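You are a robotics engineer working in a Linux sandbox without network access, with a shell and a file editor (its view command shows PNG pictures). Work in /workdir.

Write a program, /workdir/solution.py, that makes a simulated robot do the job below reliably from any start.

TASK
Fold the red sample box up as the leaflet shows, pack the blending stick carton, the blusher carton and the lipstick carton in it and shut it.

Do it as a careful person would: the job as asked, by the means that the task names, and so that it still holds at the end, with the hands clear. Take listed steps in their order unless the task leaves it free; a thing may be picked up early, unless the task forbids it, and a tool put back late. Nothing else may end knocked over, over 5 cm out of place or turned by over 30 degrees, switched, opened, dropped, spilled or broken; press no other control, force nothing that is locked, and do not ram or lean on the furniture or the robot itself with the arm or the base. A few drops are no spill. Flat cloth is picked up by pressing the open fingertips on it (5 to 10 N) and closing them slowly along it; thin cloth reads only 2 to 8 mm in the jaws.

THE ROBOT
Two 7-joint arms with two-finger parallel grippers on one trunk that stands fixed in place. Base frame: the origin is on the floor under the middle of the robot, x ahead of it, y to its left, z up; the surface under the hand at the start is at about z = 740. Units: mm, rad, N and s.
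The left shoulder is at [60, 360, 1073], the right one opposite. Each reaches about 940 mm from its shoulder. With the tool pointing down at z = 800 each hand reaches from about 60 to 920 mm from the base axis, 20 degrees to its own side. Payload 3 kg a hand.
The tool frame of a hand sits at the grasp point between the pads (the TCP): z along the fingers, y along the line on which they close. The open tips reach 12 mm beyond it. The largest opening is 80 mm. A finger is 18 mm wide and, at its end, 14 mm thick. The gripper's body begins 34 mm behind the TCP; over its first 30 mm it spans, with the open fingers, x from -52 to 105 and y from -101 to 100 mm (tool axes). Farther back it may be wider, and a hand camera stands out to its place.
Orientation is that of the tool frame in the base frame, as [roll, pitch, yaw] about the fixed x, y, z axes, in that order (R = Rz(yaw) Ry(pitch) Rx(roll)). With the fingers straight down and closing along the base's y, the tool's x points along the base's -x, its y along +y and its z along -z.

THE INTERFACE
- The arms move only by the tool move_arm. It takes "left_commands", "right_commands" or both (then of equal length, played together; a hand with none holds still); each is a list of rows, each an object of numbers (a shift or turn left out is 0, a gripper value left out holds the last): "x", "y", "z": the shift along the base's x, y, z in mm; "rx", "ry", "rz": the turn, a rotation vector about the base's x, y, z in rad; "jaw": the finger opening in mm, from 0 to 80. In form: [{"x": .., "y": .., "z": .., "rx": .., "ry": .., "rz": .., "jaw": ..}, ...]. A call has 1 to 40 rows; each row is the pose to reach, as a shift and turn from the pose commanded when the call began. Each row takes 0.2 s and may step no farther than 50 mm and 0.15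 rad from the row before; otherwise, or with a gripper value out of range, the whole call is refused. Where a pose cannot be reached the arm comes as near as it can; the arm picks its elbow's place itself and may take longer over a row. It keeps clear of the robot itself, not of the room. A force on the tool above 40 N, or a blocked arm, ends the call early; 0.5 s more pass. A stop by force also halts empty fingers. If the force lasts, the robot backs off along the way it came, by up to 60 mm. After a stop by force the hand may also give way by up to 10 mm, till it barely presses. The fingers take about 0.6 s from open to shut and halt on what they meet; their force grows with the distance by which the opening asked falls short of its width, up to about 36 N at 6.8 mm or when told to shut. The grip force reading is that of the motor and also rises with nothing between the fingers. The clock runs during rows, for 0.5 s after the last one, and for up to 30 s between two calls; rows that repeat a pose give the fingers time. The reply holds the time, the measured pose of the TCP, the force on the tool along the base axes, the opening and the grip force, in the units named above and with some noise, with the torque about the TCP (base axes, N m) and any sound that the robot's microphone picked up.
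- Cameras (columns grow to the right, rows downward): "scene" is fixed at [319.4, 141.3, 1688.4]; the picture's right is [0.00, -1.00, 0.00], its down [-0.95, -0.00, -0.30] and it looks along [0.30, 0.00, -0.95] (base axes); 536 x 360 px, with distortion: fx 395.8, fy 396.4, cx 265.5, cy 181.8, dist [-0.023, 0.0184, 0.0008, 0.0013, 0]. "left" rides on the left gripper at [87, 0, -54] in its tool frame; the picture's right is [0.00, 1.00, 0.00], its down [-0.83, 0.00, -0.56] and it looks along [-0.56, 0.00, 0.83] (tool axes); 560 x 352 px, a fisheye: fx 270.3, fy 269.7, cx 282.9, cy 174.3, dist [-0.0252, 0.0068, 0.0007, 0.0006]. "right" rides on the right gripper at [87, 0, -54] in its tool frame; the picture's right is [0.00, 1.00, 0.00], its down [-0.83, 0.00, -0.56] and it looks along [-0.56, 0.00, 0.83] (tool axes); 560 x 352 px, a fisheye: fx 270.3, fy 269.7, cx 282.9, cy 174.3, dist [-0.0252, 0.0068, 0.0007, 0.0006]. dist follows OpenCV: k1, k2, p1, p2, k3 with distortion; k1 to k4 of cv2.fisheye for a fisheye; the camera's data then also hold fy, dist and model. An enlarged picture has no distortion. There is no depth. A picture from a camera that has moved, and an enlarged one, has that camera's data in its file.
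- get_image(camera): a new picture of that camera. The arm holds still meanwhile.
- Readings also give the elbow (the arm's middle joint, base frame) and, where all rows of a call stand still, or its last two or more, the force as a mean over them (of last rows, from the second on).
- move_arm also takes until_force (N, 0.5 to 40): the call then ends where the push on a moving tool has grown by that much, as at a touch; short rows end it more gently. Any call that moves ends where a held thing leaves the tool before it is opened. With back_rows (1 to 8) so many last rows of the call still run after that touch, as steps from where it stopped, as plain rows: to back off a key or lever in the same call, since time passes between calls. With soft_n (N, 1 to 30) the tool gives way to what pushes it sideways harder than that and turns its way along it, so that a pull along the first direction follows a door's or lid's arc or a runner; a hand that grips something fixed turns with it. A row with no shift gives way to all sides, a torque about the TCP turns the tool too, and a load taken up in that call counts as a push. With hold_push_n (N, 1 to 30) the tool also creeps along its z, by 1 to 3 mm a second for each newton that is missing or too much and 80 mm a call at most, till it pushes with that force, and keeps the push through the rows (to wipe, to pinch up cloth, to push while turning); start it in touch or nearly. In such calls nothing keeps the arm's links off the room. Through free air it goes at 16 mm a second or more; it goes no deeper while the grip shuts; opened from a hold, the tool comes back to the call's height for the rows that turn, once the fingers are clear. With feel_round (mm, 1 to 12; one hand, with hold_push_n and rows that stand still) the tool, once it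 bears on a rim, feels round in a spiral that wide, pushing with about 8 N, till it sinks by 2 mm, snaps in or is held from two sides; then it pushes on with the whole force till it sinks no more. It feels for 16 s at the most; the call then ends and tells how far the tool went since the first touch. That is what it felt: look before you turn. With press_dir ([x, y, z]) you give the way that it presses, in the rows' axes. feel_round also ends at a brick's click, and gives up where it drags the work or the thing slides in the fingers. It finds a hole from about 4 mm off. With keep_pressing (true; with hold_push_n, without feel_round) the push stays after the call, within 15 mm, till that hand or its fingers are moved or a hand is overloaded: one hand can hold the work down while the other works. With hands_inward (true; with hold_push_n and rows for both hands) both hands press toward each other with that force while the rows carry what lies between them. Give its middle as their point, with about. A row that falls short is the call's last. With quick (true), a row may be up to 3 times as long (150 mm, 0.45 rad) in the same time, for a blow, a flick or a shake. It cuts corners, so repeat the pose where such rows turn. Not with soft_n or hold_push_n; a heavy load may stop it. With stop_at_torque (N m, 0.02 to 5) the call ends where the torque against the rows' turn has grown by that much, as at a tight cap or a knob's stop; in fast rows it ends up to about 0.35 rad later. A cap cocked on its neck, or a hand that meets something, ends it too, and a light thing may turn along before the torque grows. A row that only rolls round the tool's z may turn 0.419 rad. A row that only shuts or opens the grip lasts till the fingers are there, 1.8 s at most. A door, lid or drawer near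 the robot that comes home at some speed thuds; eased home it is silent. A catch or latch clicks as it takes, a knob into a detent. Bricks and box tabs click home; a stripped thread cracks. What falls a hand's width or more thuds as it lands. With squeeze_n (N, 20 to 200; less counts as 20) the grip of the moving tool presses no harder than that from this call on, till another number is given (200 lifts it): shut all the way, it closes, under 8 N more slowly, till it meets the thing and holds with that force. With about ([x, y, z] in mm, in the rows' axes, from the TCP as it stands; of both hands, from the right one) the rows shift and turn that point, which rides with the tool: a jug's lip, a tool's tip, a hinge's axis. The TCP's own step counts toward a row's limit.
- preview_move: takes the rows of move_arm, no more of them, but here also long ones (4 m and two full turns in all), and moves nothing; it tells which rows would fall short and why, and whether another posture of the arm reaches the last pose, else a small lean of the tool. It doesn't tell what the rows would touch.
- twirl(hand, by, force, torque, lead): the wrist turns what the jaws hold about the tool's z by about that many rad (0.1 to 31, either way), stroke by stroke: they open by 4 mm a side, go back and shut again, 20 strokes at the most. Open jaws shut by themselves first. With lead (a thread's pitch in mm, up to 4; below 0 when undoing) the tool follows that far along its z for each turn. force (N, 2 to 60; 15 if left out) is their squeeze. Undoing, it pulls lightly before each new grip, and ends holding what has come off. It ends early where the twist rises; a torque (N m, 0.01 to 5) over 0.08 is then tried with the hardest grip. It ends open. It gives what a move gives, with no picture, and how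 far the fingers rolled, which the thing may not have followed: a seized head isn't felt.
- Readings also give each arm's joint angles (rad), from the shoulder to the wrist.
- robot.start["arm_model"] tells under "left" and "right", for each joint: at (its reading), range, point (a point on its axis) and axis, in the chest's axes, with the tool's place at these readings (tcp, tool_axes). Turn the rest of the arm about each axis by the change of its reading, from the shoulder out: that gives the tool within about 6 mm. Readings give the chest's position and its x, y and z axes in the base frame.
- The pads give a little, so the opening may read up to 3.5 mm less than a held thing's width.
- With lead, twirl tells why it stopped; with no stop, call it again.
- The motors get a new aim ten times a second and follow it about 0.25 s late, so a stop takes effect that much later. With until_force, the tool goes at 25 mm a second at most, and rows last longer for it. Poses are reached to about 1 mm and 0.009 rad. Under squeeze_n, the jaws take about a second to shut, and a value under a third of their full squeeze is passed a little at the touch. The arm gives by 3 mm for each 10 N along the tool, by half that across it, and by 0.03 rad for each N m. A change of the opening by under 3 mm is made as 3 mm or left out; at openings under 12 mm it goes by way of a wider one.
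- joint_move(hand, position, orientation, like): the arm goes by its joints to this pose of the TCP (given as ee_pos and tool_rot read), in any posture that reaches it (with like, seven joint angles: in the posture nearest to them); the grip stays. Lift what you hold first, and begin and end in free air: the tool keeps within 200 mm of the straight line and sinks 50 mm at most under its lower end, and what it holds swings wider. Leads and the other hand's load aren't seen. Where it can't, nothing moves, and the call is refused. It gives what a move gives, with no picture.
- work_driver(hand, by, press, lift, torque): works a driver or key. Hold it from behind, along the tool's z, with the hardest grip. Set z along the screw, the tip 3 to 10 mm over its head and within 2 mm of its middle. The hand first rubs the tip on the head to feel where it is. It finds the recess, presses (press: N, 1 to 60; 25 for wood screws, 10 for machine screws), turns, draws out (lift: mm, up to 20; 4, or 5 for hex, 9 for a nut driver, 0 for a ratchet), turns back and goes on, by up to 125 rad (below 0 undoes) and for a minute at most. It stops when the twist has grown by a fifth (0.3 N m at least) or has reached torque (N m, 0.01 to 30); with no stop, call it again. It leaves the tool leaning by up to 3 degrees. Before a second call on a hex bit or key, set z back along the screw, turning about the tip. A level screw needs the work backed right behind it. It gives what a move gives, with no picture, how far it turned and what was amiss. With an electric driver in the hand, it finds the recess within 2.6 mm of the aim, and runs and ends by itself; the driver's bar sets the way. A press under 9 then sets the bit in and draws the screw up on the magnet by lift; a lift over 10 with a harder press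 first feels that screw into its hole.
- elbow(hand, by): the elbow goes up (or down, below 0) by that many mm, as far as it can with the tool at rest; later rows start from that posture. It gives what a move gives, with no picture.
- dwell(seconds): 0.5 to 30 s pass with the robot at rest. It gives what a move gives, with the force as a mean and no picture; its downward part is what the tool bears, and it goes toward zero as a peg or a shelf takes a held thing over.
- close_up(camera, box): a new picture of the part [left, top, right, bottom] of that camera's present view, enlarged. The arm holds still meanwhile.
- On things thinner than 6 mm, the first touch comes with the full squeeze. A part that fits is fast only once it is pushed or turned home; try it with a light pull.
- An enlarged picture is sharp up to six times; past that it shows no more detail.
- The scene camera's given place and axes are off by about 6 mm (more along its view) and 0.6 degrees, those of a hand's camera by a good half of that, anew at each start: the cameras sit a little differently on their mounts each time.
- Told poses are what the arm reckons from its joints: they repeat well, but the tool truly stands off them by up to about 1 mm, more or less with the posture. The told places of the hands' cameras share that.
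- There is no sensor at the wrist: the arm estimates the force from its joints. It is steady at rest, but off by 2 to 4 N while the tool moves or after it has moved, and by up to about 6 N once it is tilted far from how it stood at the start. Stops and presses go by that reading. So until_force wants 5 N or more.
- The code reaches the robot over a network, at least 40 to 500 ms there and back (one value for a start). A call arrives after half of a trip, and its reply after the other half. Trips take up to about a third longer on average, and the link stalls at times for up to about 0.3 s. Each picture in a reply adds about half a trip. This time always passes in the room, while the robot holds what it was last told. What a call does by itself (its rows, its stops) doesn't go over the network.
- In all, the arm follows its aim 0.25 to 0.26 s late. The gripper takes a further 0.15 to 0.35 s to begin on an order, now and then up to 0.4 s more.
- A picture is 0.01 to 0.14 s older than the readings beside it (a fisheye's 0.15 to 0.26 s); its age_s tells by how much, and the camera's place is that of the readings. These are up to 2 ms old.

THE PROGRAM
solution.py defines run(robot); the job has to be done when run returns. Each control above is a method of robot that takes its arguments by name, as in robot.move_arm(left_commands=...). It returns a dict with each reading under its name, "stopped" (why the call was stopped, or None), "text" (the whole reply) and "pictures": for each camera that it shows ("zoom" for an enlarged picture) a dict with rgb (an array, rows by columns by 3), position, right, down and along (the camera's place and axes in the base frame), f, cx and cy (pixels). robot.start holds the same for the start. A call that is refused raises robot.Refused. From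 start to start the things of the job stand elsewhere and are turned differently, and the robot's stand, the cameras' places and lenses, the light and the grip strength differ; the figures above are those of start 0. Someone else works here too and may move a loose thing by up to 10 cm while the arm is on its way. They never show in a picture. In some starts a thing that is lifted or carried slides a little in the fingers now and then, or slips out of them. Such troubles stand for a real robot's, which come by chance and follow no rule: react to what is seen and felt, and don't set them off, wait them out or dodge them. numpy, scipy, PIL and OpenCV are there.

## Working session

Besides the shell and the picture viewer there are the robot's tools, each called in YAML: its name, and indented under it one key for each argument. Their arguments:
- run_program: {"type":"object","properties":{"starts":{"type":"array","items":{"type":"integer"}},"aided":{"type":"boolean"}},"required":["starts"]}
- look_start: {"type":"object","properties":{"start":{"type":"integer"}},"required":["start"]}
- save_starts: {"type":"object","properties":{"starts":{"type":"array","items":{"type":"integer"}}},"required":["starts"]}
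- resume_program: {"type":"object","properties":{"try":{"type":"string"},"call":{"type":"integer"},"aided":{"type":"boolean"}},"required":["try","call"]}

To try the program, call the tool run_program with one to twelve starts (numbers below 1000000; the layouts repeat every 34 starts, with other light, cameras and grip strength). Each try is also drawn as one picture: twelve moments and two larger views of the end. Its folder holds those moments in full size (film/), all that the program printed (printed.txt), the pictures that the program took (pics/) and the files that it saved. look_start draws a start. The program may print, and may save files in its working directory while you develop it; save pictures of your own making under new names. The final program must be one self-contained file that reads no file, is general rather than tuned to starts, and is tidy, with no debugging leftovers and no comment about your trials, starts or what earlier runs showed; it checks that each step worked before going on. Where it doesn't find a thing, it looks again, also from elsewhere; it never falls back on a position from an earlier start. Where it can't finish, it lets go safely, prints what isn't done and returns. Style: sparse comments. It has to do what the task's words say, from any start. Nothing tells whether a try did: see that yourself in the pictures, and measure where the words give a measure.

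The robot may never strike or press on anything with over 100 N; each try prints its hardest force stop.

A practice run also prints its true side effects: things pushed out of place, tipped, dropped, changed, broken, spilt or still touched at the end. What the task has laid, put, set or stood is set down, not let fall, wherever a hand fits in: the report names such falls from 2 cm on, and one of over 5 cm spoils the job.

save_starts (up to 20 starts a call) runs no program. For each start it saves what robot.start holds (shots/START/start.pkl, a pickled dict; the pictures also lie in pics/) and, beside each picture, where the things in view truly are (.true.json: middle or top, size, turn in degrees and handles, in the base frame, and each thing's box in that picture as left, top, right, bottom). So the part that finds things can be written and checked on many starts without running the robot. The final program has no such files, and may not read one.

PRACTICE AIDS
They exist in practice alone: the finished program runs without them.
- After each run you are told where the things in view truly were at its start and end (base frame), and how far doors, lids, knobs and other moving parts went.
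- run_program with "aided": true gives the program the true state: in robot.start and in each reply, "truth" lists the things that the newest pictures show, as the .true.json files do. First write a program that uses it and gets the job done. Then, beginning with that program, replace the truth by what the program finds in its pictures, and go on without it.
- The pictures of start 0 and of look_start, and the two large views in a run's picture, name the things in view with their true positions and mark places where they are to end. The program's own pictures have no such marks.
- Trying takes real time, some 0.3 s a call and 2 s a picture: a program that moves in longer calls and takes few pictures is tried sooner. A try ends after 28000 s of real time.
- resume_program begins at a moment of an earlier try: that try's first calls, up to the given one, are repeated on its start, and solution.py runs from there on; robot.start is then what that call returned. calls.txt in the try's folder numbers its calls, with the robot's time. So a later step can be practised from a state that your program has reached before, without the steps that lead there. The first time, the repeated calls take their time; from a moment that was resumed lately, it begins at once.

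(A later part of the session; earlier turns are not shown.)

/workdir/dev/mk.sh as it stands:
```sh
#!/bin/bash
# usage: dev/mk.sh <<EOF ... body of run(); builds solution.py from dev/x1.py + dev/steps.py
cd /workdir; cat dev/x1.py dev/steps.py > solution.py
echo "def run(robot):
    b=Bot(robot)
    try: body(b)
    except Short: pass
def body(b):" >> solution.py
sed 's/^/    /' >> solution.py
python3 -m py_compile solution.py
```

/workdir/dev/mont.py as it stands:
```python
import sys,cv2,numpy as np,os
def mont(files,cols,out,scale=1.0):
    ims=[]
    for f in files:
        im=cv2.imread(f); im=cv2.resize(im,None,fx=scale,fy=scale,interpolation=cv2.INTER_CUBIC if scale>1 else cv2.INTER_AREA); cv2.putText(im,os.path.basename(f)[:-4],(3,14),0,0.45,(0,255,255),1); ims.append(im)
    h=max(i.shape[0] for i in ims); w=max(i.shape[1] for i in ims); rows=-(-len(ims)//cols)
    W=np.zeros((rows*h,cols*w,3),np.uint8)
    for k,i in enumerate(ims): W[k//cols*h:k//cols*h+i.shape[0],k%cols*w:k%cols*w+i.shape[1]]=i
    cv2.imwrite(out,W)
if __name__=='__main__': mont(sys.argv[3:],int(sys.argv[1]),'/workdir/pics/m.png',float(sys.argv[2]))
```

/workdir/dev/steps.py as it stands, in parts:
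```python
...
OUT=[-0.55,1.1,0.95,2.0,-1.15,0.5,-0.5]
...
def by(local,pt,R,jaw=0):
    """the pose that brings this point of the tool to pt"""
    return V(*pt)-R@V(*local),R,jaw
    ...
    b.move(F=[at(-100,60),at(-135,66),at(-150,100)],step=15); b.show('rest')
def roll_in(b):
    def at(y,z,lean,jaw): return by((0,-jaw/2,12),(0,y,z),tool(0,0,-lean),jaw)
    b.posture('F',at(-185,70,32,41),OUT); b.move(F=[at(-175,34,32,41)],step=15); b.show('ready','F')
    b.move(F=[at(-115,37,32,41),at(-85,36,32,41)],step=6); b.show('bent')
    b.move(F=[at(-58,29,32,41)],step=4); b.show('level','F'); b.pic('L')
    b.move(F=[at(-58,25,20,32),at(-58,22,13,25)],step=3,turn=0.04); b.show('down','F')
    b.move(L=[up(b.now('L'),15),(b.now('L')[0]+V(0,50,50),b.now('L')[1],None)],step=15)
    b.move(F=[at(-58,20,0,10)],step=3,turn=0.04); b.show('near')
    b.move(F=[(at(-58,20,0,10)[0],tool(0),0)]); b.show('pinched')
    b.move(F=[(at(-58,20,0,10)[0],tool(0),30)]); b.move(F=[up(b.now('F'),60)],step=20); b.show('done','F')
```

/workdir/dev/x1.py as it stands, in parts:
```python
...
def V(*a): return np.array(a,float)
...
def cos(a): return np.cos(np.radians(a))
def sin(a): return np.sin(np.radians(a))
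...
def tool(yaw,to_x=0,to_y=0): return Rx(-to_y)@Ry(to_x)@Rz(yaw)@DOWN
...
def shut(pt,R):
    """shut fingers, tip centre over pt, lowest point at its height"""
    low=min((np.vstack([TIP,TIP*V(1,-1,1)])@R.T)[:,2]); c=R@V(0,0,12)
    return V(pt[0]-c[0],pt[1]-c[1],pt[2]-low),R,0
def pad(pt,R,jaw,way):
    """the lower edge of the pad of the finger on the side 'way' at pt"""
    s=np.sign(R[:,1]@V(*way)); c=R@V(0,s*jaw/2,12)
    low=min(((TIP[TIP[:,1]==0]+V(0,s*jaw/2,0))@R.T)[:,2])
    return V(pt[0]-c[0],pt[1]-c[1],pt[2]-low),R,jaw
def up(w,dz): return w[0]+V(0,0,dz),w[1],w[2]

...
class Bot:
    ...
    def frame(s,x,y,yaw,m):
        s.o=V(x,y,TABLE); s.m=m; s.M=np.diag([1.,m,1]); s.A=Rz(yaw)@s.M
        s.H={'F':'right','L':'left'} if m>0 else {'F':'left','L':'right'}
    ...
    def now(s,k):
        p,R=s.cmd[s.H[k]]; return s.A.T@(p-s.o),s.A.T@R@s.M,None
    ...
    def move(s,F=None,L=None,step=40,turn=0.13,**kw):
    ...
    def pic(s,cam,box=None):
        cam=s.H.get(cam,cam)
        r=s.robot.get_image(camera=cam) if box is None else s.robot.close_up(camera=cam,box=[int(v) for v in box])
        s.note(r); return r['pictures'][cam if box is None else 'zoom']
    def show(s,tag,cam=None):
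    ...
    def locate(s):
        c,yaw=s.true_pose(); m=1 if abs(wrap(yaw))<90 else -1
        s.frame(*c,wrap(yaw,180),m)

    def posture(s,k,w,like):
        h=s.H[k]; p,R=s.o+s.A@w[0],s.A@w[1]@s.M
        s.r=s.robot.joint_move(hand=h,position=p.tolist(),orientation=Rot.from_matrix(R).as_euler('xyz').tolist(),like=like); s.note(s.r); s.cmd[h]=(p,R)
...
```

resume_program:
  try: "025_start30"
  call: 78
  aided: true

```text
start 30: the program ran to its end; ended at 192 s after 30 calls; force stops 0; side effects: none; picture: runs/027_start30/film.png
truly, at the start (base frame, mm): red sample box middle [597.0, -58.0, 741.0], turned -93.0 degrees; blending stick carton middle [604.0, 255.0, 750.0], turned -19.0 degrees; red sample box inside top [599.0, -58.0, 743.0], turned -93.0 degrees; blusher carton middle [673.0, -306.0, 749.0], turned -168.0 degrees; lipstick carton middle [579.0, -345.0, 751.0], turned 42.0 degrees; red sample box left front ear middle [523.0, 59.0, 741.0], turned to -0.0 degrees (shut 90.0, open 0.0); red sample box left side middle [603.0, 55.0, 741.0], turned to 0.0 degrees (shut 90.0, open 0.0); gold applicator head middle [607.0, 344.0, 762.0], turned -78.0 degrees; red sample box right front ear middle [511.0, -167.0, 741.0], turned to -0.0 degrees (shut 90.0, open 0.0); red sample box left back ear middle [680.0, 51.0, 741.0], turned to 0.0 degrees (shut 90.0, open 0.0); red sample box right side middle [592.0, -171.0, 741.0], turned to 0.0 degrees (shut 90.0, open 0.0); gold applicator head middle [688.0, 347.0, 762.0], turned -96.0 degrees; gold applicator head middle [605.0, 408.0, 762.0], turned -91.0 degrees; red sample box front wall middle [519.0, -54.0, 741.0], turned to -0.0 degrees (shut 90.0, open 0.0);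 red sample box wall top middle [494.0, -53.0, 741.0], turned to -0.0 degrees (shut 90.0, open 0.0); red sample box left lid wing middle [756.0, 36.0, 741.0], turned to 0.0 degrees (shut 90.0, open 0.0)
truly, at the end (base frame, mm): red sample box middle [533.0, -26.0, 741.0], turned 0.0 degrees; blending stick carton middle [604.0, 255.0, 750.0], turned -19.0 degrees; red sample box inside top [533.0, -24.0, 743.0], turned 0.0 degrees; blusher carton middle [673.0, -306.0, 749.0], turned -168.0 degrees; lipstick carton middle [579.0, -345.0, 751.0], turned 42.0 degrees; red sample box lid flap middle [534.0, 194.0, 742.0], turned to 0.0 degrees (shut 90.0, open 0.0); red sample box lid middle [533.0, 125.0, 742.0], turned to -0.0 degrees (shut 90.0, open 0.0); red sample box inner wall middle [532.0, -80.0, 804.0], turned to 1.5 degrees (shut 90.0, open 0.0); red sample box wall top middle [532.0, -95.0, 785.0], turned to 55.2 degrees (shut 90.0, open 0.0); red sample box left lid wing middle [431.0, 128.0, 742.0], turned to 0.2 degrees (shut 90.0, open 0.0); red sample box right lid wing middle [636.0, 127.0, 742.0], turned to 0.3 degrees (shut 90.0, open 0.0); red sample box front wall middle [532.0, -90.0, 762.0], turned to 70.9 degrees (shut 90.0, open 0.0); red sample box back wall middle [533.0, 52.0, 742.0], turned to 0.0 degrees (shut 90.0, open 0.0); red sample box right front ear middle [614.0, -76.0, 774.0], turned to 98.7 degrees (shut 90.0, open 0.0); red sample box right back ear middle [637.0, 51.0, 759.0], turned to -2.8 degrees (shut 90.0, open 0.0); red sample box left back ear middle [427.0, 52.0, 757.0], turned to -8.4 degrees (shut 90.0, open 0.0)
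truly, parts that move: red sample box left front ear turns from 90 (shut) to 0 (open) degrees: -0 at the start, -0 to 168.5 on the way, 99.6 at the end; red sample box left side turns from 90 (shut) to 0 (open) degrees: 0 at the start, 0 to 74.1 on the way, 47.8 at the end; red sample box right front ear turns from 90 (shut) to 0 (open) degrees: -0 at the start, -0 to 168.4 on the way, 98.7 at the end; red sample box left back ear turns from 90 (shut) to 0 (open) degrees: 0 at the start, -8.9 to 0 on the way, -8.4 at the end; red sample box right side turns from 90 (shut) to 0 (open) degrees: 0 at the start, 0 to 72.6 on the way, 47.7 at the end; red sample box front wall turns from 90 (shut) to 0 (open) degrees: -0 at the start, -0 to 123.2 on the way, 70.9 at the end; red sample box wall top turns from 90 (shut) to 0 (open) degrees: -0 at the start, -0 to 102.1 on the way, 55.2 at the end; red sample box left lid wing turns from 90 (shut) to 0 (open) degrees: 0 at the start, 0 to 0.2 on the way, 0.2 at the end
[25] F:e[0,-2,1]F[1,-6,2] L:e[1,1,7]F[-2,1,18] fw=21 iw=3 lbe=-9 lfe=87 ls=74 rbe=-5 rfe=90 rs=71 wt=4 box[1,0,1] 0 t0
[up] F:e[0,-1,0]F[0,-4,0] L:e[1,1,7]F[-3,4,19] bw=2 fw=96 iw=2 lbe=-9 lfe=112 ls=73 rbe=-5 rfe=110 rs=73 wt=4 box[1,1,3] 0 t2
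[rest] F:e[0,-1,0]F[2,2,0] L:e[1,1,7]F[-1,3,18] fw=46 lbe=-9 lfe=88 ls=73 rbe=-5 rfe=91 rs=72 wt=3 box[1,0,1] 0 t0
[ready] F:e[-1,1,0]F[-2,1,0] L:e[1,1,7]F[-1,2,18] fw=46 lbe=-9 lfe=88 ls=73 rbe=-5 rfe=91 rs=72 wt=3 box[1,0,1] 0 t0
[bent] F:e[0,-1,1]F[1,-3,0] L:e[1,1,7]F[-1,2,19] fw=101 iw=5 lbe=-9 lfe=130 ls=68 rbe=-5 rfe=135 rs=70 wt=10 box[1,0,3] 0 t1
[level] F:e[1,-6,3]F[0,-16,7] L:e[2,2,7]F[-1,7,19] bw=4 fw=112 iw=5 lbe=-9 lfe=156 ls=62 rbe=-2 rfe=156 rs=62 wt=30 box[2,2,5] 0 t4
[down] F:e[1,5,12]F[-3,7,24] L:e[2,2,7]F[4,4,14] fw=116 iw=4 lbe=-9 lfe=153 ls=50 rbe=-3 rfe=153 rs=50 wt=65 box[2,2,1] 0 t0
[near] F:e[2,6,11]F[1,9,21] L:e[-1,1,0]F[1,0,-1] fw=123 iw=-3 lfe=168 ls=42 rfe=168 rs=41 wt=100 box[2,-14,1] 1 t0
[pinched] F:e[2,6,11]F[2,10,22] L:e[-1,1,0]F[1,0,-1] fw=123 iw=-5 lfe=168 ls=41 rfe=168 rs=41 wt=102 box[2,-14,1] 1 t0
[done] F:e[0,0,0]F[2,1,0] L:e[0,1,-1]F[2,1,-1] fw=71 iw=2 lbe=-8 lfe=100 rbe=-3 rfe=99 wt=55 box[1,-1,1] 0 t0
[end] F:e[0,0,0]F[2,2,0] fw=71 iw=2 lbe=-8 rbe=-3 rfe=99 wt=55 box[1,-1,1] 0 t0
```

```bash
cd /workdir; cat runs/027_start30/calls.txt | tail -22 | tr '\n' ';'; ls runs/027_start30/pics/*.png; python3 dev/mont.py 3 1 $(ls runs/027_start30/pics/*.png | tail -6)
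```

```text
87 157.9 s get_image;88 159.2 s move_arm;89 161.7 s move_arm;90 166.5 s move_arm;91 169.1 s move_arm;92 171.6 s joint_move;93 172.8 s move_arm;94 172.8 s get_image;95 176.8 s move_arm;96 178.8 s move_arm;97 178.9 s get_image;98 179.0 s get_image;99 181.6 s move_arm;100 181.7 s get_image;101 183.5 s move_arm;102 185.2 s move_arm;103 186.4 s move_arm;104 188.7 s move_arm;105 189.9 s move_arm;106 189.9 s get_image;107 192.3 s move_arm;108 192.4 s get_image;runs/027_start30/pics/102_scene.png
runs/027_start30/pics/103_scene.png
runs/027_start30/pics/112_right.png
runs/027_start30/pics/120_right.png
runs/027_start30/pics/124_right.png
runs/027_start30/pics/125_left.png
runs/027_start30/pics/127_right.png
runs/027_start30/pics/134_right.png
runs/027_start30/pics/136_scene.png
```

View /workdir/pics/m.png

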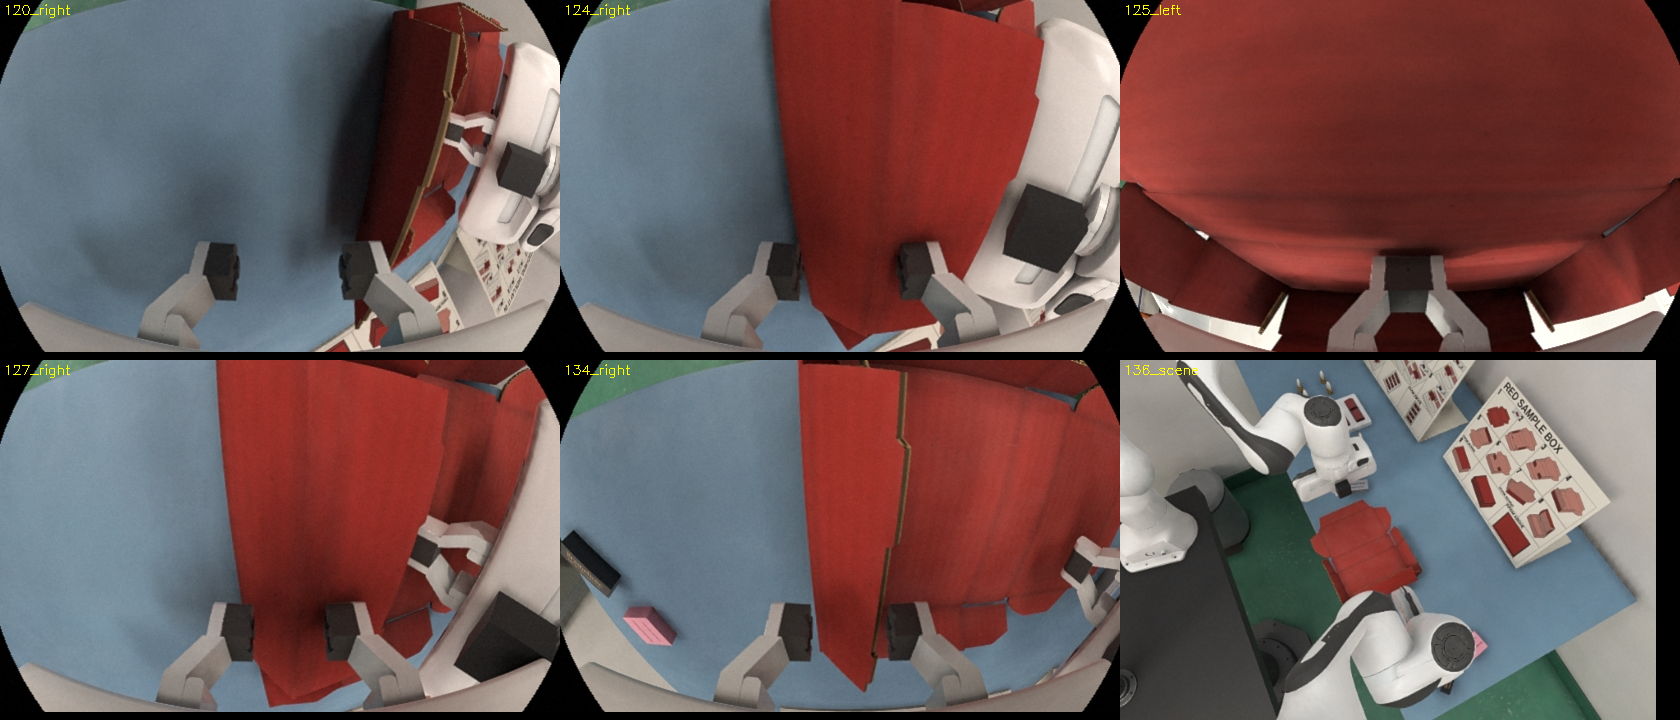

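```bash
cd /workdir; python3 - <<'EOF'
s=open('dev/steps.py').read()
s=s[:s.index('def roll_in')]+'''def roll_in(b):
    def at(y,z,lean=32,jaw=40,back=0): return by((0,jaw/2+back,12),(0,y,z),tool(0,0,-lean),jaw)
    def heel(y,z): return at(y,z,back=13.5)
    b.posture('F',heel(-140,95),OUT); b.move(F=[heel(-137,58)],step=15)
    b.move(F=[heel(-99,68),heel(-70,83)],step=6); b.show('a')
    b.move(F=[heel(-54,83),heel(-40,79),heel(-27,69)],step=4); b.show('b','F')
    b.move(F=[at(-34.5,56),at(-33,50.5)],step=3); b.show('level')
    b.move(F=[at(-33,47,jaw=31)]+[at(-33,47,jaw=31)]*2,step=2); b.show('level2','F')
    b.move(F=[at(-33.5,39,22,27)],step=2,turn=0.04); b.show('120')
    b.move(F=[at(-39,29,13,20)],step=2,turn=0.04); b.show('150','F')
    b.move(L=[up(b.now('L'),15),(b.now('L')[0]+V(0,50,50),b.now('L')[1],None)],step=15)
    b.move(F=[at(-46.5,20,0,13)],step=3,turn=0.04); b.show('near')
    p=V(0,-53.2,30)
    b.move(F=[(p,tool(0),0)]); b.show('pinched','F')
    b.move(F=[(p,tool(0),30)]); b.move(F=[up(b.now('F'),60)],step=20); b.show('done','F')
'''
open('dev/steps.py','w').write(s)
EOF
dev/mk.sh <<'EOF'
b.pic('scene'); b.locate(); b.cmd['left']=(b.cmd['left'][0]-V(0,0,7),b.cmd['left'][1])
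roll_in(b)
b.move(F=[shut((0,-200,150),tool(0,0,-15))],L=[shut((0,200,150),tool(-90))]); b.show('end','scene')
EOF
```

```text
(no output)
```

resume_program:
  try: "027_start30"
  call: 91
  aided: true

```text
start 30: the program ran to its end; ended at 196 s after 21 calls; force stops 0; side effects: none; picture: runs/028_start30/film.png
truly, at the start (base frame, mm): red sample box middle [597.0, -58.0, 741.0], turned -93.0 degrees; blending stick carton middle [604.0, 255.0, 750.0], turned -19.0 degrees; red sample box inside top [599.0, -58.0, 743.0], turned -93.0 degrees; blusher carton middle [673.0, -306.0, 749.0], turned -168.0 degrees; lipstick carton middle [579.0, -345.0, 751.0], turned 42.0 degrees; red sample box left front ear middle [523.0, 59.0, 741.0], turned to -0.0 degrees (shut 90.0, open 0.0); red sample box left side middle [603.0, 55.0, 741.0], turned to 0.0 degrees (shut 90.0, open 0.0); gold applicator head middle [607.0, 344.0, 762.0], turned -78.0 degrees; red sample box right front ear middle [511.0, -167.0, 741.0], turned to -0.0 degrees (shut 90.0, open 0.0); red sample box left back ear middle [680.0, 51.0, 741.0], turned to 0.0 degrees (shut 90.0, open 0.0); red sample box right side middle [592.0, -171.0, 741.0], turned to 0.0 degrees (shut 90.0, open 0.0); gold applicator head middle [688.0, 347.0, 762.0], turned -96.0 degrees; gold applicator head middle [605.0, 408.0, 762.0], turned -91.0 degrees; red sample box front wall middle [519.0, -54.0, 741.0], turned to -0.0 degrees (shut 90.0, open 0.0); red sample box wall top middle [494.0, -53.0, 741.0], turned to -0.0 degrees (shut 90.0, open 0.0); red sample box left lid wing middle [756.0, 36.0, 741.0], turned to 0.0 degrees (shut 90.0, open 0.0)
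truly, at the end (base frame, mm): red sample box middle [533.0, -18.0, 741.0], turned 0.0 degrees; blending stick carton middle [604.0, 255.0, 750.0], turned -19.0 degrees; red sample box inside top [533.0, -16.0, 743.0], turned 0.0 degrees; blusher carton middle [673.0, -306.0, 749.0], turned -168.0 degrees; lipstick carton middle [579.0, -345.0, 751.0], turned 42.0 degrees; red sample box lid flap middle [534.0, 202.0, 742.0], turned to 0.0 degrees (shut 90.0, open 0.0); red sample box lid middle [533.0, 133.0, 742.0], turned to -0.0 degrees (shut 90.0, open 0.0); red sample box wall top middle [532.0, -93.0, 781.0], turned to 77.9 degrees (shut 90.0, open 0.0); red sample box inner wall middle [532.0, -74.0, 797.0], turned to 1.5 degrees (shut 90.0, open 0.0); red sample box left lid wing middle [431.0, 136.0, 742.0], turned to 0.2 degrees (shut 90.0, open 0.0); red sample box right lid wing middle [636.0, 135.0, 742.0], turned to 0.3 degrees (shut 90.0, open 0.0); red sample box back wall middle [533.0, 60.0, 742.0], turned to 0.0 degrees (shut 90.0, open 0.0); red sample box front wall middle [532.0, -85.0, 760.0], turned to 60.9 degrees (shut 90.0, open 0.0); red sample box left back ear middle [428.0, 60.0, 758.0], turned to -8.9 degrees (shut 90.0, open 0.0); red sample box right back ear middle [637.0, 59.0, 759.0], turned to -4.9 degrees (shut 90.0, open 0.0); red sample box right front ear middle [611.0, -67.0, 773.0], turned to 99.9 degrees (shut 90.0, open 0.0)
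truly, parts that move: red sample box left front ear turns from 90 (shut) to 0 (open) degrees: -0 at the start, -0 to 170 on the way, 100.3 at the end; red sample box left side turns from 90 (shut) to 0 (open) degrees: 0 at the start, 0 to 74.1 on the way, 61.9 at the end; red sample box right front ear turns from 90 (shut) to 0 (open) degrees: -0 at the start, -0 to 170 on the way, 99.9 at the end; red sample box left back ear turns from 90 (shut) to 0 (open) degrees: 0 at the start, -8.9 to 0 on the way, -8.9 at the end; red sample box right side turns from 90 (shut) to 0 (open) degrees: 0 at the start, 0 to 72.6 on the way, 61.9 at the end; red sample box front wall turns from 90 (shut) to 0 (open) degrees: -0 at the start, -0 to 108.3 on the way, 60.9 at the end; red sample box wall top turns from 90 (shut) to 0 (open) degrees: -0 at the start, -0 to 133.9 on the way, 77.9 at the end; red sample box left lid wing turns from 90 (shut) to 0 (open) degrees: 0 at the start, 0 to 0.2 on the way, 0.2 at the end
[a] F:e[0,0,0]F[-1,-2,-1] L:e[0,0,7]F[0,2,18] bw=2 fw=77 iw=2 lbe=-9 lfe=88 ls=73 rbe=-5 rfe=91 rs=72 wt=3 box[0,0,4] 0 t2
[b] F:e[0,0,2]F[1,-2,5] L:e[0,0,7]F[0,2,18] fw=103 iw=11 lbe=-9 lfe=137 ls=68 rbe=-5 rfe=141 rs=70 wt=15 box[0,0,1] 0 t0
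[level] F:e[0,1,4]F[2,2,12] L:e[0,0,7]F[0,1,17] fw=105 iw=12 lbe=-9 lfe=140 ls=66 rbe=-5 rfe=144 rs=67 wt=30 box[0,0,1] 0 t0
[level2] F:e[0,1,5]F[1,2,11] L:e[0,0,7]F[0,2,18] fw=107 iw=9 lbe=-9 lfe=143 ls=64 rbe=-5 rfe=146 rs=65 wt=35 box[0,0,1] 0 t0
[120] F:e[0,3,6]F[2,6,13] L:e[0,0,7]F[0,1,17] fw=108 iw=8 lbe=-9 lfe=150 ls=62 rbe=-5 rfe=150 rs=63 wt=57 box[0,0,1] 0 t0
[150] F:e[0,1,6]F[-2,0,12] L:e[0,0,7]F[0,2,18] fw=101 iw=6 lbe=-9 lfe=168 ls=62 rbe=-5 rfe=168 rs=63 wt=115 box[0,0,1] 0 t0
[near] F:e[1,6,11]F[-3,4,23] fw=103 lbe=-9 lfe=170 ls=62 rbe=-5 rfe=170 rs=63 wt=128 box[1,-3,1] -1 t0
[pinched] F:e[1,5,13]F[-4,3,26] fw=101 iw=-4 lbe=-9 lfe=169 ls=62 rbe=-5 rfe=169 rs=62 wt=134 box[1,-3,1] -1 t0
[done] F:e[0,0,0]F[1,1,0] fw=61 iw=2 lbe=-9 lfe=100 rbe=-5 rfe=100 wt=78 box[0,7,1] 0 t0
[end] F:e[0,0,-1]F[2,2,-1] L:e[-2,-1,-1]F[0,1,1] fw=61 iw=2 lbe=-9 rbe=-5 rfe=100 wt=78 box[0,7,1] 0 t0
```

```bash
cd /workdir; python3 dev/mont.py 3 1 $(ls runs/028_start30/pics/*.png | tail -6); grep -n "wall top\|inner wall" -A12 shots/30/pics/000_scene.true.json | head -60
```

```text
1:{"time_s": 0.0, "things": [{"name": "red sample box", "centre": [597.0, -58.0, 741.0], "size": [183.0, 113.0, 3.0], "yaw": -93.0, "tilt": 0, "foot_top_z": [740.0, 743.0], "box": [250, 181, 315, 254]}, {"name": "blending stick carton", "centre": [604.0, 255.0, 750.0], "size": [75.0, 34.0, 21.0], "yaw": -19.0, "tilt": 0, "foot_top_z": [740.0, 761.0], "box": [223, 121, 249, 135]}, {"name": "red sample box inside", "top": [599.0, -58.0, 743.0], "size": [156.0, 76.0], "yaw": -93.0}, {"name": "blusher carton", "centre": [673.0, -306.0, 749.0], "size": [50.0, 50.0, 18.0], "yaw": -168.0, "tilt": 0, "foot_top_z": [740.0, 758.0], "box": [339, 271, 367, 299]}, {"name": "lipstick carton", "centre": [579.0, -345.0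, 751.0], "size": [78.0, 23.0, 23.0], "yaw": 42.0, "tilt": 0, "foot_top_z": [740.0, 763.0], "box": [327, 299, 340, 320]}, {"name": "red sample box left front ear", "centre": [523.0, 59.0, 741.0], "handles": [[501.0, 51.0, 741.0]], "moves": "turns", "axis": [0.05, 1.0, 0.0], "pivot": [550.0, 58.0, 741.0], "now": -0.0, "shut_open": [90.0, 0.0], "box": [228, 183, 251, 202]}, {"name": "red sample box left side", "centre": [603.0, 55.0, 741.0], "moves": "turns", "axis": [1.0, -0.05, 0.0], "pivot": [602.0, 33.0, 741.0], "now": 0.0, "shut_open": [90.0, 0.0], "box": [246, 169, 285, 195]}, {"name": "gold applicator head", "centre": [607.0, 344.0, 762.0], "size": [31.0, 18.0, 44.0], "yaw": -78.0, "tilt": 0, "foot_top_z": [740.0, 784.0]}, {"name": "red sample box right front ear", "centre": [511.0, -167.0, 741.0], "handles": [[491.0, -162.0, 741.0]], "moves": "turns", "axis": [0.05, 1.0, 0.0], "pivot": [538.0, -169.0, 741.0], "now": -0.0, "shut_open": [90.0, 0.0], "box": [259, 255, 284, 274]}, {"name": "red sample box left back ear", "centre": [680.0, 51.0, 741.0], "handles": [[698.0, 41.0, 741.0]], "moves": "turns", "axis": [-0.05, -1.0, 0.0], "pivot": [656.0, 53.0, 741.0], "now": 0.0, "shut_open": [90.0, 0.0], "box": [279, 165, 300, 180]}, {"name": "red sample box right side", "centre": [592.0, -171.0, 741.0], "moves": "turns", "axis": [-1.0, 0.05, 0.0], "pivot": [593.0, -150.0, 741.0], "now": 0.0, "shut_open": [90.0, 0.0], "box": [278, 238, 321, 269]}, {"name": "gold applicator head", "centre": [688.0, 347.0, 762.0], "size": [31.0, 18.0, 44.0], "yaw": -96.0, "tilt": 0, "foot_top_z": [740.0, 784.0], "box": [244, 87, 251, 100]}, {"name": "gold applicator head", "centre": [605.0, 408.0, 762.0], "size": [31.0, 18.0, 44.0], "yaw": -91.0, "tilt": 0, "foot_top_z": [740.0, 784.0]}, {"name":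 "red sample box front wall", "centre": [519.0, -54.0, 741.0], "moves": "turns", "axis": [0.05, 1.0, 0.0], "pivot": [541.0, -55.0, 741.0], "now": -0.0, "shut_open": [90.0, 0.0], "box": [235, 196, 277, 262]}, {"name": "red sample box wall top", "centre": [494.0, -53.0, 741.0], "moves": "turns", "axis": [0.05, 1.0, 0.0], "pivot": [498.0, -53.0, 741.0], "now": -0.0, "shut_open": [90.0, 0.0], "box": [234, 202, 261, 261]}, {"name": "red sample box left lid wing", "centre": [756.0, 36.0, 741.0], "handles": [[766.0, 47.0, 741.0]], "moves": "turns", "axis": [1.0, -0.05, 0.0], "pivot": [753.0, 21.0, 741.0], "now": 0.0, "shut_open": [90.0, 0.0], "box": [302, 156, 330, 176]}]}
```

View /workdir/pics/m.png

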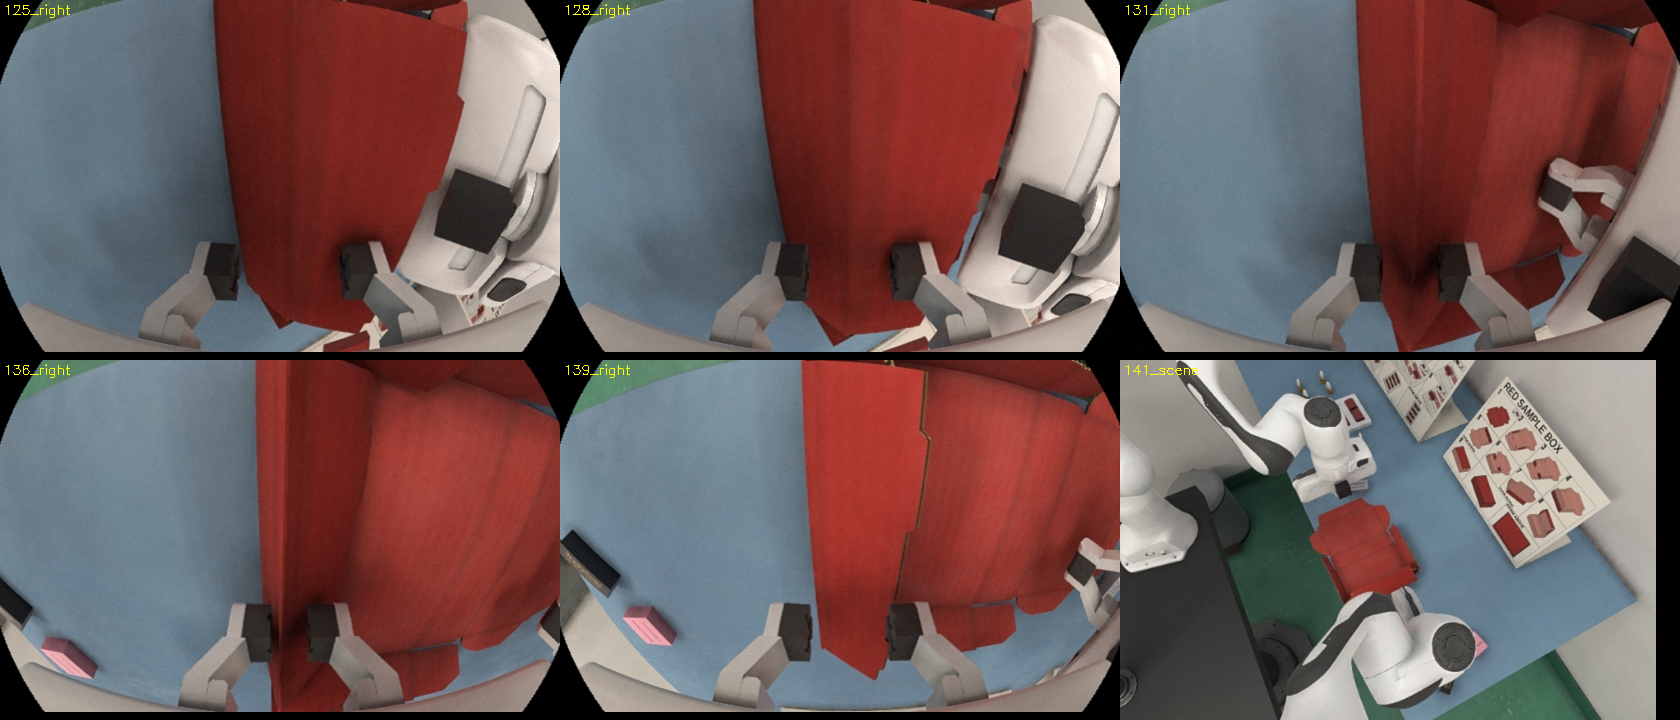

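```bash
cd /workdir
python3 - <<'EOF'
s=open('dev/steps.py').read()
s=s[:s.index('def roll_in')]+'''def crease_inner(b):
    def at(wall,inner,jaw,out=32):
        p=V(0,-56.5,1.4)+49.7*V(0,-cos(wall),sin(wall))+out*V(0,-cos(inner),sin(inner))
        return p,tool(0,0,inner-90),jaw
    b.posture('F',at(50,52,40,75),OUT); b.move(F=[at(50,52,40)],step=15); b.move(F=[at(50,52,0)],squeeze_n=20); b.show('gripped')
    b.move(F=[at(50-20*t,52+58*t,0) for t in np.linspace(0,1,7)],turn=0.08); b.show('twisted','F')
    b.move(F=[at(42,80,0)]); b.move(F=[at(42,80,30)]); b.move(F=[at(42,75,30,70)],step=15); b.show('creased')
def roll_in(b):
    def at(y,z,lean=32,jaw=40,back=0): return by((0,jaw/2+back,12),(0,y,z),tool(0,0,-lean),jaw)
    def heel(y,z): return at(y,z,back=13.5)
    b.move(F=[heel(-115,100),heel(-112,62)],step=20)
    b.move(F=[heel(-85,68),heel(-58,78)],step=6); b.show('a')
    b.move(F=[heel(-40,78),heel(-24,69)],step=4); b.show('b','F')
    b.move(F=[at(-31,57),at(-29,52)],step=3); b.show('level')
    b.move(F=[at(-29,47,jaw=35)]+[at(-29,47,jaw=35)]*2,step=2); b.show('level2','F')
    b.move(F=[at(-30,37,22,31)],step=2,turn=0.04); b.show('120')
    b.move(F=[at(-37,27,13,22)],step=2,turn=0.04); b.show('150','F')
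    b.move(L=[up(b.now('L'),15),(b.now('L')[0]+V(0,50,50),b.now('L')[1],None)],step=15)
    b.move(F=[at(-45,20,0,14)],step=3,turn=0.04); b.show('near')
    p=V(0,-53.2,30)
    b.move(F=[(p,tool(0),0)],squeeze_n=200); b.show('pinched','F')
    b.move(F=[(p,tool(0),30)]); b.move(F=[up(b.now('F'),60)],step=20); b.show('done','F')
'''
open('dev/steps.py','w').write(s)
EOF
dev/mk.sh <<'EOF'
b.pic('scene'); b.locate(); b.cmd['left']=(b.cmd['left'][0]-V(0,0,7),b.cmd['left'][1])
crease_inner(b); roll_in(b)
b.move(F=[shut((0,-200,150),tool(0,0,-15))],L=[shut((0,200,150),tool(-90))]); b.show('end','scene')
EOF
```

```text
(no output)
```

resume_program:
  try: "027_start30"
  call: 91
  aided: true

```text
start 30: the program ran to its end; ended at 196 s after 19 calls; force stops 1, the hardest at 49 N; side effects: sample box is still touched; sample box inner is still touched; picture: runs/029_start30/film.png
truly, at the start (base frame, mm): red sample box middle [597.0, -58.0, 741.0], turned -93.0 degrees; blending stick carton middle [604.0, 255.0, 750.0], turned -19.0 degrees; red sample box inside top [599.0, -58.0, 743.0], turned -93.0 degrees; blusher carton middle [673.0, -306.0, 749.0], turned -168.0 degrees; lipstick carton middle [579.0, -345.0, 751.0], turned 42.0 degrees; red sample box left front ear middle [523.0, 59.0, 741.0], turned to -0.0 degrees (shut 90.0, open 0.0); red sample box left side middle [603.0, 55.0, 741.0], turned to 0.0 degrees (shut 90.0, open 0.0); gold applicator head middle [607.0, 344.0, 762.0], turned -78.0 degrees; red sample box right front ear middle [511.0, -167.0, 741.0], turned to -0.0 degrees (shut 90.0, open 0.0); red sample box left back ear middle [680.0, 51.0, 741.0], turned to 0.0 degrees (shut 90.0, open 0.0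); red sample box right side middle [592.0, -171.0, 741.0], turned to 0.0 degrees (shut 90.0, open 0.0); gold applicator head middle [688.0, 347.0, 762.0], turned -96.0 degrees; gold applicator head middle [605.0, 408.0, 762.0], turned -91.0 degrees; red sample box front wall middle [519.0, -54.0, 741.0], turned to -0.0 degrees (shut 90.0, open 0.0); red sample box wall top middle [494.0, -53.0, 741.0], turned to -0.0 degrees (shut 90.0, open 0.0); red sample box left lid wing middle [756.0, 36.0, 741.0], turned to 0.0 degrees (shut 90.0, open 0.0)
truly, at the end (base frame, mm): red sample box middle [535.0, -25.0, 741.0], turned 0.0 degrees; blending stick carton middle [604.0, 255.0, 750.0], turned -19.0 degrees; blusher carton middle [673.0, -306.0, 749.0], turned -168.0 degrees; lipstick carton middle [579.0, -345.0, 751.0], turned 42.0 degrees; red sample box wall top middle [535.0, -72.0, 787.0], turned to 15.4 degrees (shut 90.0, open 0.0); red sample box inner wall middle [535.0, -49.0, 793.0], turned to 54.8 degrees (shut 90.0, open 0.0); red sample box back wall middle [535.0, 53.0, 742.0], turned to 0.1 degrees (shut 90.0, open 0.0); red sample box front wall middle [535.0, -77.0, 763.0], turned to 101.5 degrees (shut 90.0, open 0.0); red sample box left front ear middle [454.0, -60.0, 769.0], turned to 130.6 degrees (shut 90.0, open 0.0); red sample box right front ear middle [616.0, -61.0, 769.0], turned to 131.5 degrees (shut 90.0, open 0.0); red sample box lid middle [536.0, 126.0, 742.0], turned to -0.2 degrees (shut 90.0, open 0.0); red sample box right back ear middle [637.0, 52.0, 761.0], turned to -4.9 degrees (shut 90.0, open 0.0); red sample box left back ear middle [432.0, 52.0, 760.0], turned to -8.9 degrees (shut 90.0, open 0.0); red sample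 box left side middle [435.0, -25.0, 761.0], turned to 67.6 degrees (shut 90.0, open 0.0); red sample box right side middle [635.0, -25.0, 762.0], turned to 68.3 degrees (shut 90.0, open 0.0); red sample box left lid wing middle [433.0, 129.0, 742.0], turned to 0.2 degrees (shut 90.0, open 0.0)
truly, parts that move: red sample box left front ear turns from 90 (shut) to 0 (open) degrees: -0 at the start, -0 to 135.3 on the way, 130.6 at the end; red sample box left side turns from 90 (shut) to 0 (open) degrees: 0 at the start, 0 to 73.1 on the way, 67.6 at the end; red sample box right front ear turns from 90 (shut) to 0 (open) degrees: -0 at the start, -0 to 137.3 on the way, 131.5 at the end; red sample box left back ear turns from 90 (shut) to 0 (open) degrees: 0 at the start, -8.9 to 0 on the way, -8.9 at the end; red sample box right side turns from 90 (shut) to 0 (open) degrees: 0 at the start, 0 to 72.3 on the way, 68.3 at the end; red sample box front wall turns from 90 (shut) to 0 (open) degrees: -0 at the start, -0 to 102.4 on the way, 101.5 at the end; red sample box wall top turns from 90 (shut) to 0 (open) degrees: -0 at the start, -0 to 17.9 on the way, 15.4 at the end; red sample box left lid wing turns from 90 (shut) to 0 (open) degrees: 0 at the start, 0 to 0.2 on the way, 0.2 at the end
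[gripped] F:e[0,0,0]F[-1,1,-1] L:e[0,0,7]F[0,2,18] fw=50 lbe=-9 lfe=88 ls=73 rbe=-5 rfe=91 rs=72 wt=2 box[0,0,1] 0 t0
[twisted] F:e[0,-1,4]F[-2,-1,9] L:e[0,0,7]F[1,3,16] fw=33 iw=59 lbe=-9 lfe=88 ls=73 rbe=-5 rfe=91 rs=72 wt=13 box[1,0,1] 0 t0
[creased] F:e[0,0,0]F[2,1,0] L:e[0,0,7]F[1,2,17] fw=42 iw=28 lbe=-9 lfe=88 ls=73 rbe=-5 rfe=91 rs=72 wt=3 box[0,0,1] 0 t0
[a] L:e[0,0,7]F[0,2,17] bw=2 fw=77 iw=29 lbe=-9 lfe=88 ls=73 rbe=-5 rfe=91 rs=72 wt=4 box[0,0,3] 0 t1
[b] F:e[0,-1,1]F[2,-4,1] L:e[0,0,7]F[0,2,16] fw=96 iw=41 lbe=-9 lfe=114 ls=73 rbe=-5 rfe=112 rs=72 wt=9 box[1,0,2] 0 t0
[level] F:e[0,0,2]F[1,-2,6] L:e[0,0,7]F[0,2,17] fw=101 iw=54 lbe=-9 lfe=130 ls=68 rbe=-5 rfe=136 rs=70 wt=14 box[1,0,1] 0 t0
[level2] F:e[0,0,5]F[0,-3,13] L:e[0,0,7]F[1,2,17] fw=102 iw=56 lbe=-9 lfe=130 ls=69 rbe=-5 rfe=136 rs=69 wt=15 box[1,0,1] 0 t0
[120] F:e[0,1,13]F[-7,0,33] L:e[0,0,7]F[2,1,16] fw=102 iw=55 lbe=-9 lfe=134 ls=70 rbe=-5 rfe=136 rs=68 wt=18 box[1,0,1] 0 t0
STOP stopped in row 3 (right hand): the force on the tool passed its limit at 49 N (the readings are from after the stop); the commanded pose is now the measured one
[stopped] F:e[0,0,0]F[4,1,6] L:e[0,0,8]F[-2,-1,5] fw=102 iw=54 lbe=-9 lfe=135 ls=68 rbe=-5 rfe=137 rs=69 wt=15 box[2,0,1] 0 t0
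```

```bash
cd /workdir; python3 - <<'EOF'
s=open('dev/steps.py').read()
s=s.replace("at(50-20*t,52+58*t,0)","at(50-22*t,52+62*t,0)")
s=s[:s.index('def roll_in')]+'''def roll_in(b):
    def at(y,z,lean=32,jaw=40,back=0): return by((0,jaw/2+back,12),(0,y,z),tool(0,0,-lean),jaw)
    def heel(y,z): return at(y,z,back=13.5)
    b.move(F=[heel(-115,100),heel(-112,62)],step=20)
    b.move(F=[heel(-88,68),heel(-68,79),heel(-53,83)],step=6); b.show('a')
    b.move(F=[heel(-40,79),heel(-32,71)],step=4); b.show('b')
    b.move(F=[at(-39,57),at(-36,49)],step=3); b.show('level','F')
    b.move(F=[at(-35.5,40,28,32)],step=2,turn=0.04); b.show('110')
    b.move(F=[at(-36,32,20,26)],step=2,turn=0.04); b.show('130','F')
    b.move(F=[at(-39,25,13,20)],step=2,turn=0.04); b.show('150','F')
    b.move(L=[up(b.now('L'),15),(b.now('L')[0]+V(0,50,50),b.now('L')[1],None)],step=15)
    b.move(F=[at(-45,20,0,14)],step=3,turn=0.04); b.show('near')
    p=V(0,-53.2,30)
    b.move(F=[(p,tool(0),0)],squeeze_n=200); b.show('pinched','F')
    b.move(F=[(p,tool(0),30)]); b.move(F=[up(b.now('F'),60)],step=20); b.show('done','F')
'''
open('dev/steps.py','w').write(s)
EOF
dev/mk.sh <<'EOF'
b.pic('scene'); b.locate(); b.cmd['left']=(b.cmd['left'][0]-V(0,0,7),b.cmd['left'][1])
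crease_inner(b); roll_in(b)
b.move(F=[shut((0,-200,150),tool(0,0,-15))],L=[shut((0,200,150),tool(-90))]); b.show('end','scene')
EOF
```

```text
(no output)
```

resume_program:
  try: "027_start30"
  call: 91
  aided: true

```text
start 30: the program ran to its end; ended at 194 s after 17 calls; force stops 1, the hardest at 48 N; side effects: sample box is still touched; sample box inner is still touched; picture: runs/030_start30/film.png
truly, at the start (base frame, mm): red sample box middle [597.0, -58.0, 741.0], turned -93.0 degrees; blending stick carton middle [604.0, 255.0, 750.0], turned -19.0 degrees; red sample box inside top [599.0, -58.0, 743.0], turned -93.0 degrees; blusher carton middle [673.0, -306.0, 749.0], turned -168.0 degrees; lipstick carton middle [579.0, -345.0, 751.0], turned 42.0 degrees; red sample box left front ear middle [523.0, 59.0, 741.0], turned to -0.0 degrees (shut 90.0, open 0.0); red sample box left side middle [603.0, 55.0, 741.0], turned to 0.0 degrees (shut 90.0, open 0.0); gold applicator head middle [607.0, 344.0, 762.0], turned -78.0 degrees; red sample box right front ear middle [511.0, -167.0, 741.0], turned to -0.0 degrees (shut 90.0, open 0.0); red sample box left back ear middle [680.0, 51.0, 741.0], turned to 0.0 degrees (shut 90.0, open 0.0); red sample box right side middle [592.0, -171.0, 741.0], turned to 0.0 degrees (shut 90.0, open 0.0); gold applicator head middle [688.0, 347.0, 762.0], turned -96.0 degrees; gold applicator head middle [605.0, 408.0, 762.0], turned -91.0 degrees; red sample box front wall middle [519.0, -54.0, 741.0], turned to -0.0 degrees (shut 90.0, open 0.0); red sample box wall top middle [494.0, -53.0, 741.0], turned to -0.0 degrees (shut 90.0, open 0.0); red sample box left lid wing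 middle [756.0, 36.0, 741.0], turned to 0.0 degrees (shut 90.0, open 0.0)
truly, at the end (base frame, mm): red sample box middle [535.0, -24.0, 741.0], turned 0.0 degrees; blending stick carton middle [604.0, 255.0, 750.0], turned -19.0 degrees; blusher carton middle [673.0, -306.0, 749.0], turned -168.0 degrees; lipstick carton middle [579.0, -345.0, 751.0], turned 42.0 degrees; red sample box wall top middle [535.0, -78.0, 788.0], turned to 14.8 degrees (shut 90.0, open 0.0); red sample box inner wall middle [535.0, -56.0, 795.0], turned to 62.0 degrees (shut 90.0, open 0.0); red sample box back wall middle [535.0, 54.0, 742.0], turned to 0.1 degrees (shut 90.0, open 0.0); red sample box front wall middle [535.0, -80.0, 763.0], turned to 92.9 degrees (shut 90.0, open 0.0); red sample box left front ear middle [464.0, -72.0, 769.0], turned to 101.2 degrees (shut 90.0, open 0.0); red sample box right front ear middle [607.0, -72.0, 769.0], turned to 101.9 degrees (shut 90.0, open 0.0); red sample box lid middle [535.0, 127.0, 742.0], turned to -0.1 degrees (shut 90.0, open 0.0); red sample box right back ear middle [634.0, 53.0, 762.0], turned to -4.9 degrees (shut 90.0, open 0.0); red sample box left back ear middle [434.0, 53.0, 761.0], turned to -8.9 degrees (shut 90.0, open 0.0); red sample box left side middle [438.0, -24.0, 762.0], turned to 75.1 degrees (shut 90.0, open 0.0); red sample box right side middle [632.0, -24.0, 762.0], turned to 74.8 degrees (shut 90.0, open 0.0); red sample box left lid wing middle [433.0, 129.0, 742.0], turned to 0.2 degrees (shut 90.0, open 0.0)
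truly, parts that move: red sample box left front ear turns from 90 (shut) to 0 (open) degrees: -0 at the start, -0 to 105.5 on the way, 101.2 at the end; red sample box left side turns from 90 (shut) to 0 (open) degrees: 0 at the start, 0 to 75.2 on the way, 75.1 at the end; red sample box right front ear turns from 90 (shut) to 0 (open) degrees: -0 at the start, -0 to 105.3 on the way, 101.9 at the end; red sample box left back ear turns from 90 (shut) to 0 (open) degrees: 0 at the start, -8.9 to 0 on the way, -8.9 at the end; red sample box right side turns from 90 (shut) to 0 (open) degrees: 0 at the start, 0 to 75 on the way, 74.8 at the end; red sample box front wall turns from 90 (shut) to 0 (open) degrees: -0 at the start, -0 to 94.3 on the way, 92.9 at the end; red sample box wall top turns from 90 (shut) to 0 (open) degrees: -0 at the start, -0 to 16.7 on the way, 14.8 at the end; red sample box left lid wing turns from 90 (shut) to 0 (open) degrees: 0 at the start, 0 to 0.2 on the way, 0.2 at the end
[gripped] L:e[0,0,7]F[-1,2,18] fw=49 lbe=-9 lfe=88 ls=73 rbe=-5 rfe=91 rs=72 wt=2 box[0,0,1] 0 t0
[twisted] F:e[1,-1,8]F[-3,-9,19] L:e[0,1,7]F[1,5,16] fw=32 iw=60 lbe=-9 lfe=88 ls=73 rbe=-5 rfe=91 rs=72 wt=13 box[1,1,2] 0 t1
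[creased] F:e[0,0,0]F[2,1,0] L:e[0,0,7]F[1,3,16] fw=42 iw=29 lbe=-9 lfe=88 ls=73 rbe=-5 rfe=91 rs=72 wt=3 box[1,0,1] 0 t0
[a] F:e[0,0,0]F[0,-1,-1] L:e[0,0,7]F[0,2,17] bw=3 fw=78 iw=31 lbe=-9 lfe=88 ls=73 rbe=-5 rfe=91 rs=72 wt=4 box[1,0,4] 0 t3
[b] F:e[0,-1,1]F[2,-4,1] L:e[0,0,7]F[0,2,17] fw=92 iw=40 lbe=-9 lfe=93 ls=73 rbe=-5 rfe=94 rs=72 wt=7 box[1,0,1] 0 t0
[level] F:e[0,-1,7]F[-3,-4,14] L:e[0,0,7]F[0,2,16] fw=94 iw=56 lbe=-9 lfe=103 ls=74 rbe=-5 rfe=103 rs=74 wt=14 box[1,0,1] 0 t0
[110] F:e[0,0,13]F[-6,-6,32] L:e[0,0,7]F[2,1,15] fw=94 iw=61 lbe=-9 lfe=106 ls=75 rbe=-5 rfe=105 rs=75 wt=17 box[1,0,1] 0 t0
STOP stopped in row 3 (right hand): the force on the tool passed its limit at 48 N (the readings are from after the stop); the commanded pose is now the measured one
[stopped] F:e[0,0,0]F[3,1,5] L:e[0,0,7]F[0,-2,4] fw=93 iw=61 lbe=-9 lfe=102 ls=75 rbe=-5 rfe=102 rs=75 wt=15 box[2,1,1] 0 t0
```

```bash
cd /workdir; dev/mk.sh <<'EOF'
b.frame(530,-26,0,1)
b.cmd['left']=(b.cmd['left'][0]-V(0,0,9),b.cmd['left'][1]); b.cmd['right']=(b.cmd['right'][0]-V(0,0,8),b.cmd['right'][1])
b.show('peak','L'); w=b.now('L'); R=w[1]; r=43.2; grip=r-10
def at(d,z): return pad((91.5+d,20,z),R,60,(1,0,0))
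def arc(peak): return [at(grip*cos(a)+1.4*sin(a),1.4+grip*sin(a)-1.4*cos(a)) for a in np.arange(peak,85,-10)[::-1]]
def off(): b.move(L=[at(8,grip+3),at(r-10,r-3)],step=15); b.show('rest','L')
b.robot.dwell(seconds=15); b.show('held','L'); off()
b.robot.dwell(seconds=15); b.show('later','L')
b.move(L=arc(162),step=4); b.show('again','L'); off()
b.move(L=arc(178),step=4); b.show('deeper','L'); b.robot.dwell(seconds=5); b.show('deeper','L'); off()
EOF
```

```text
(no output)
```

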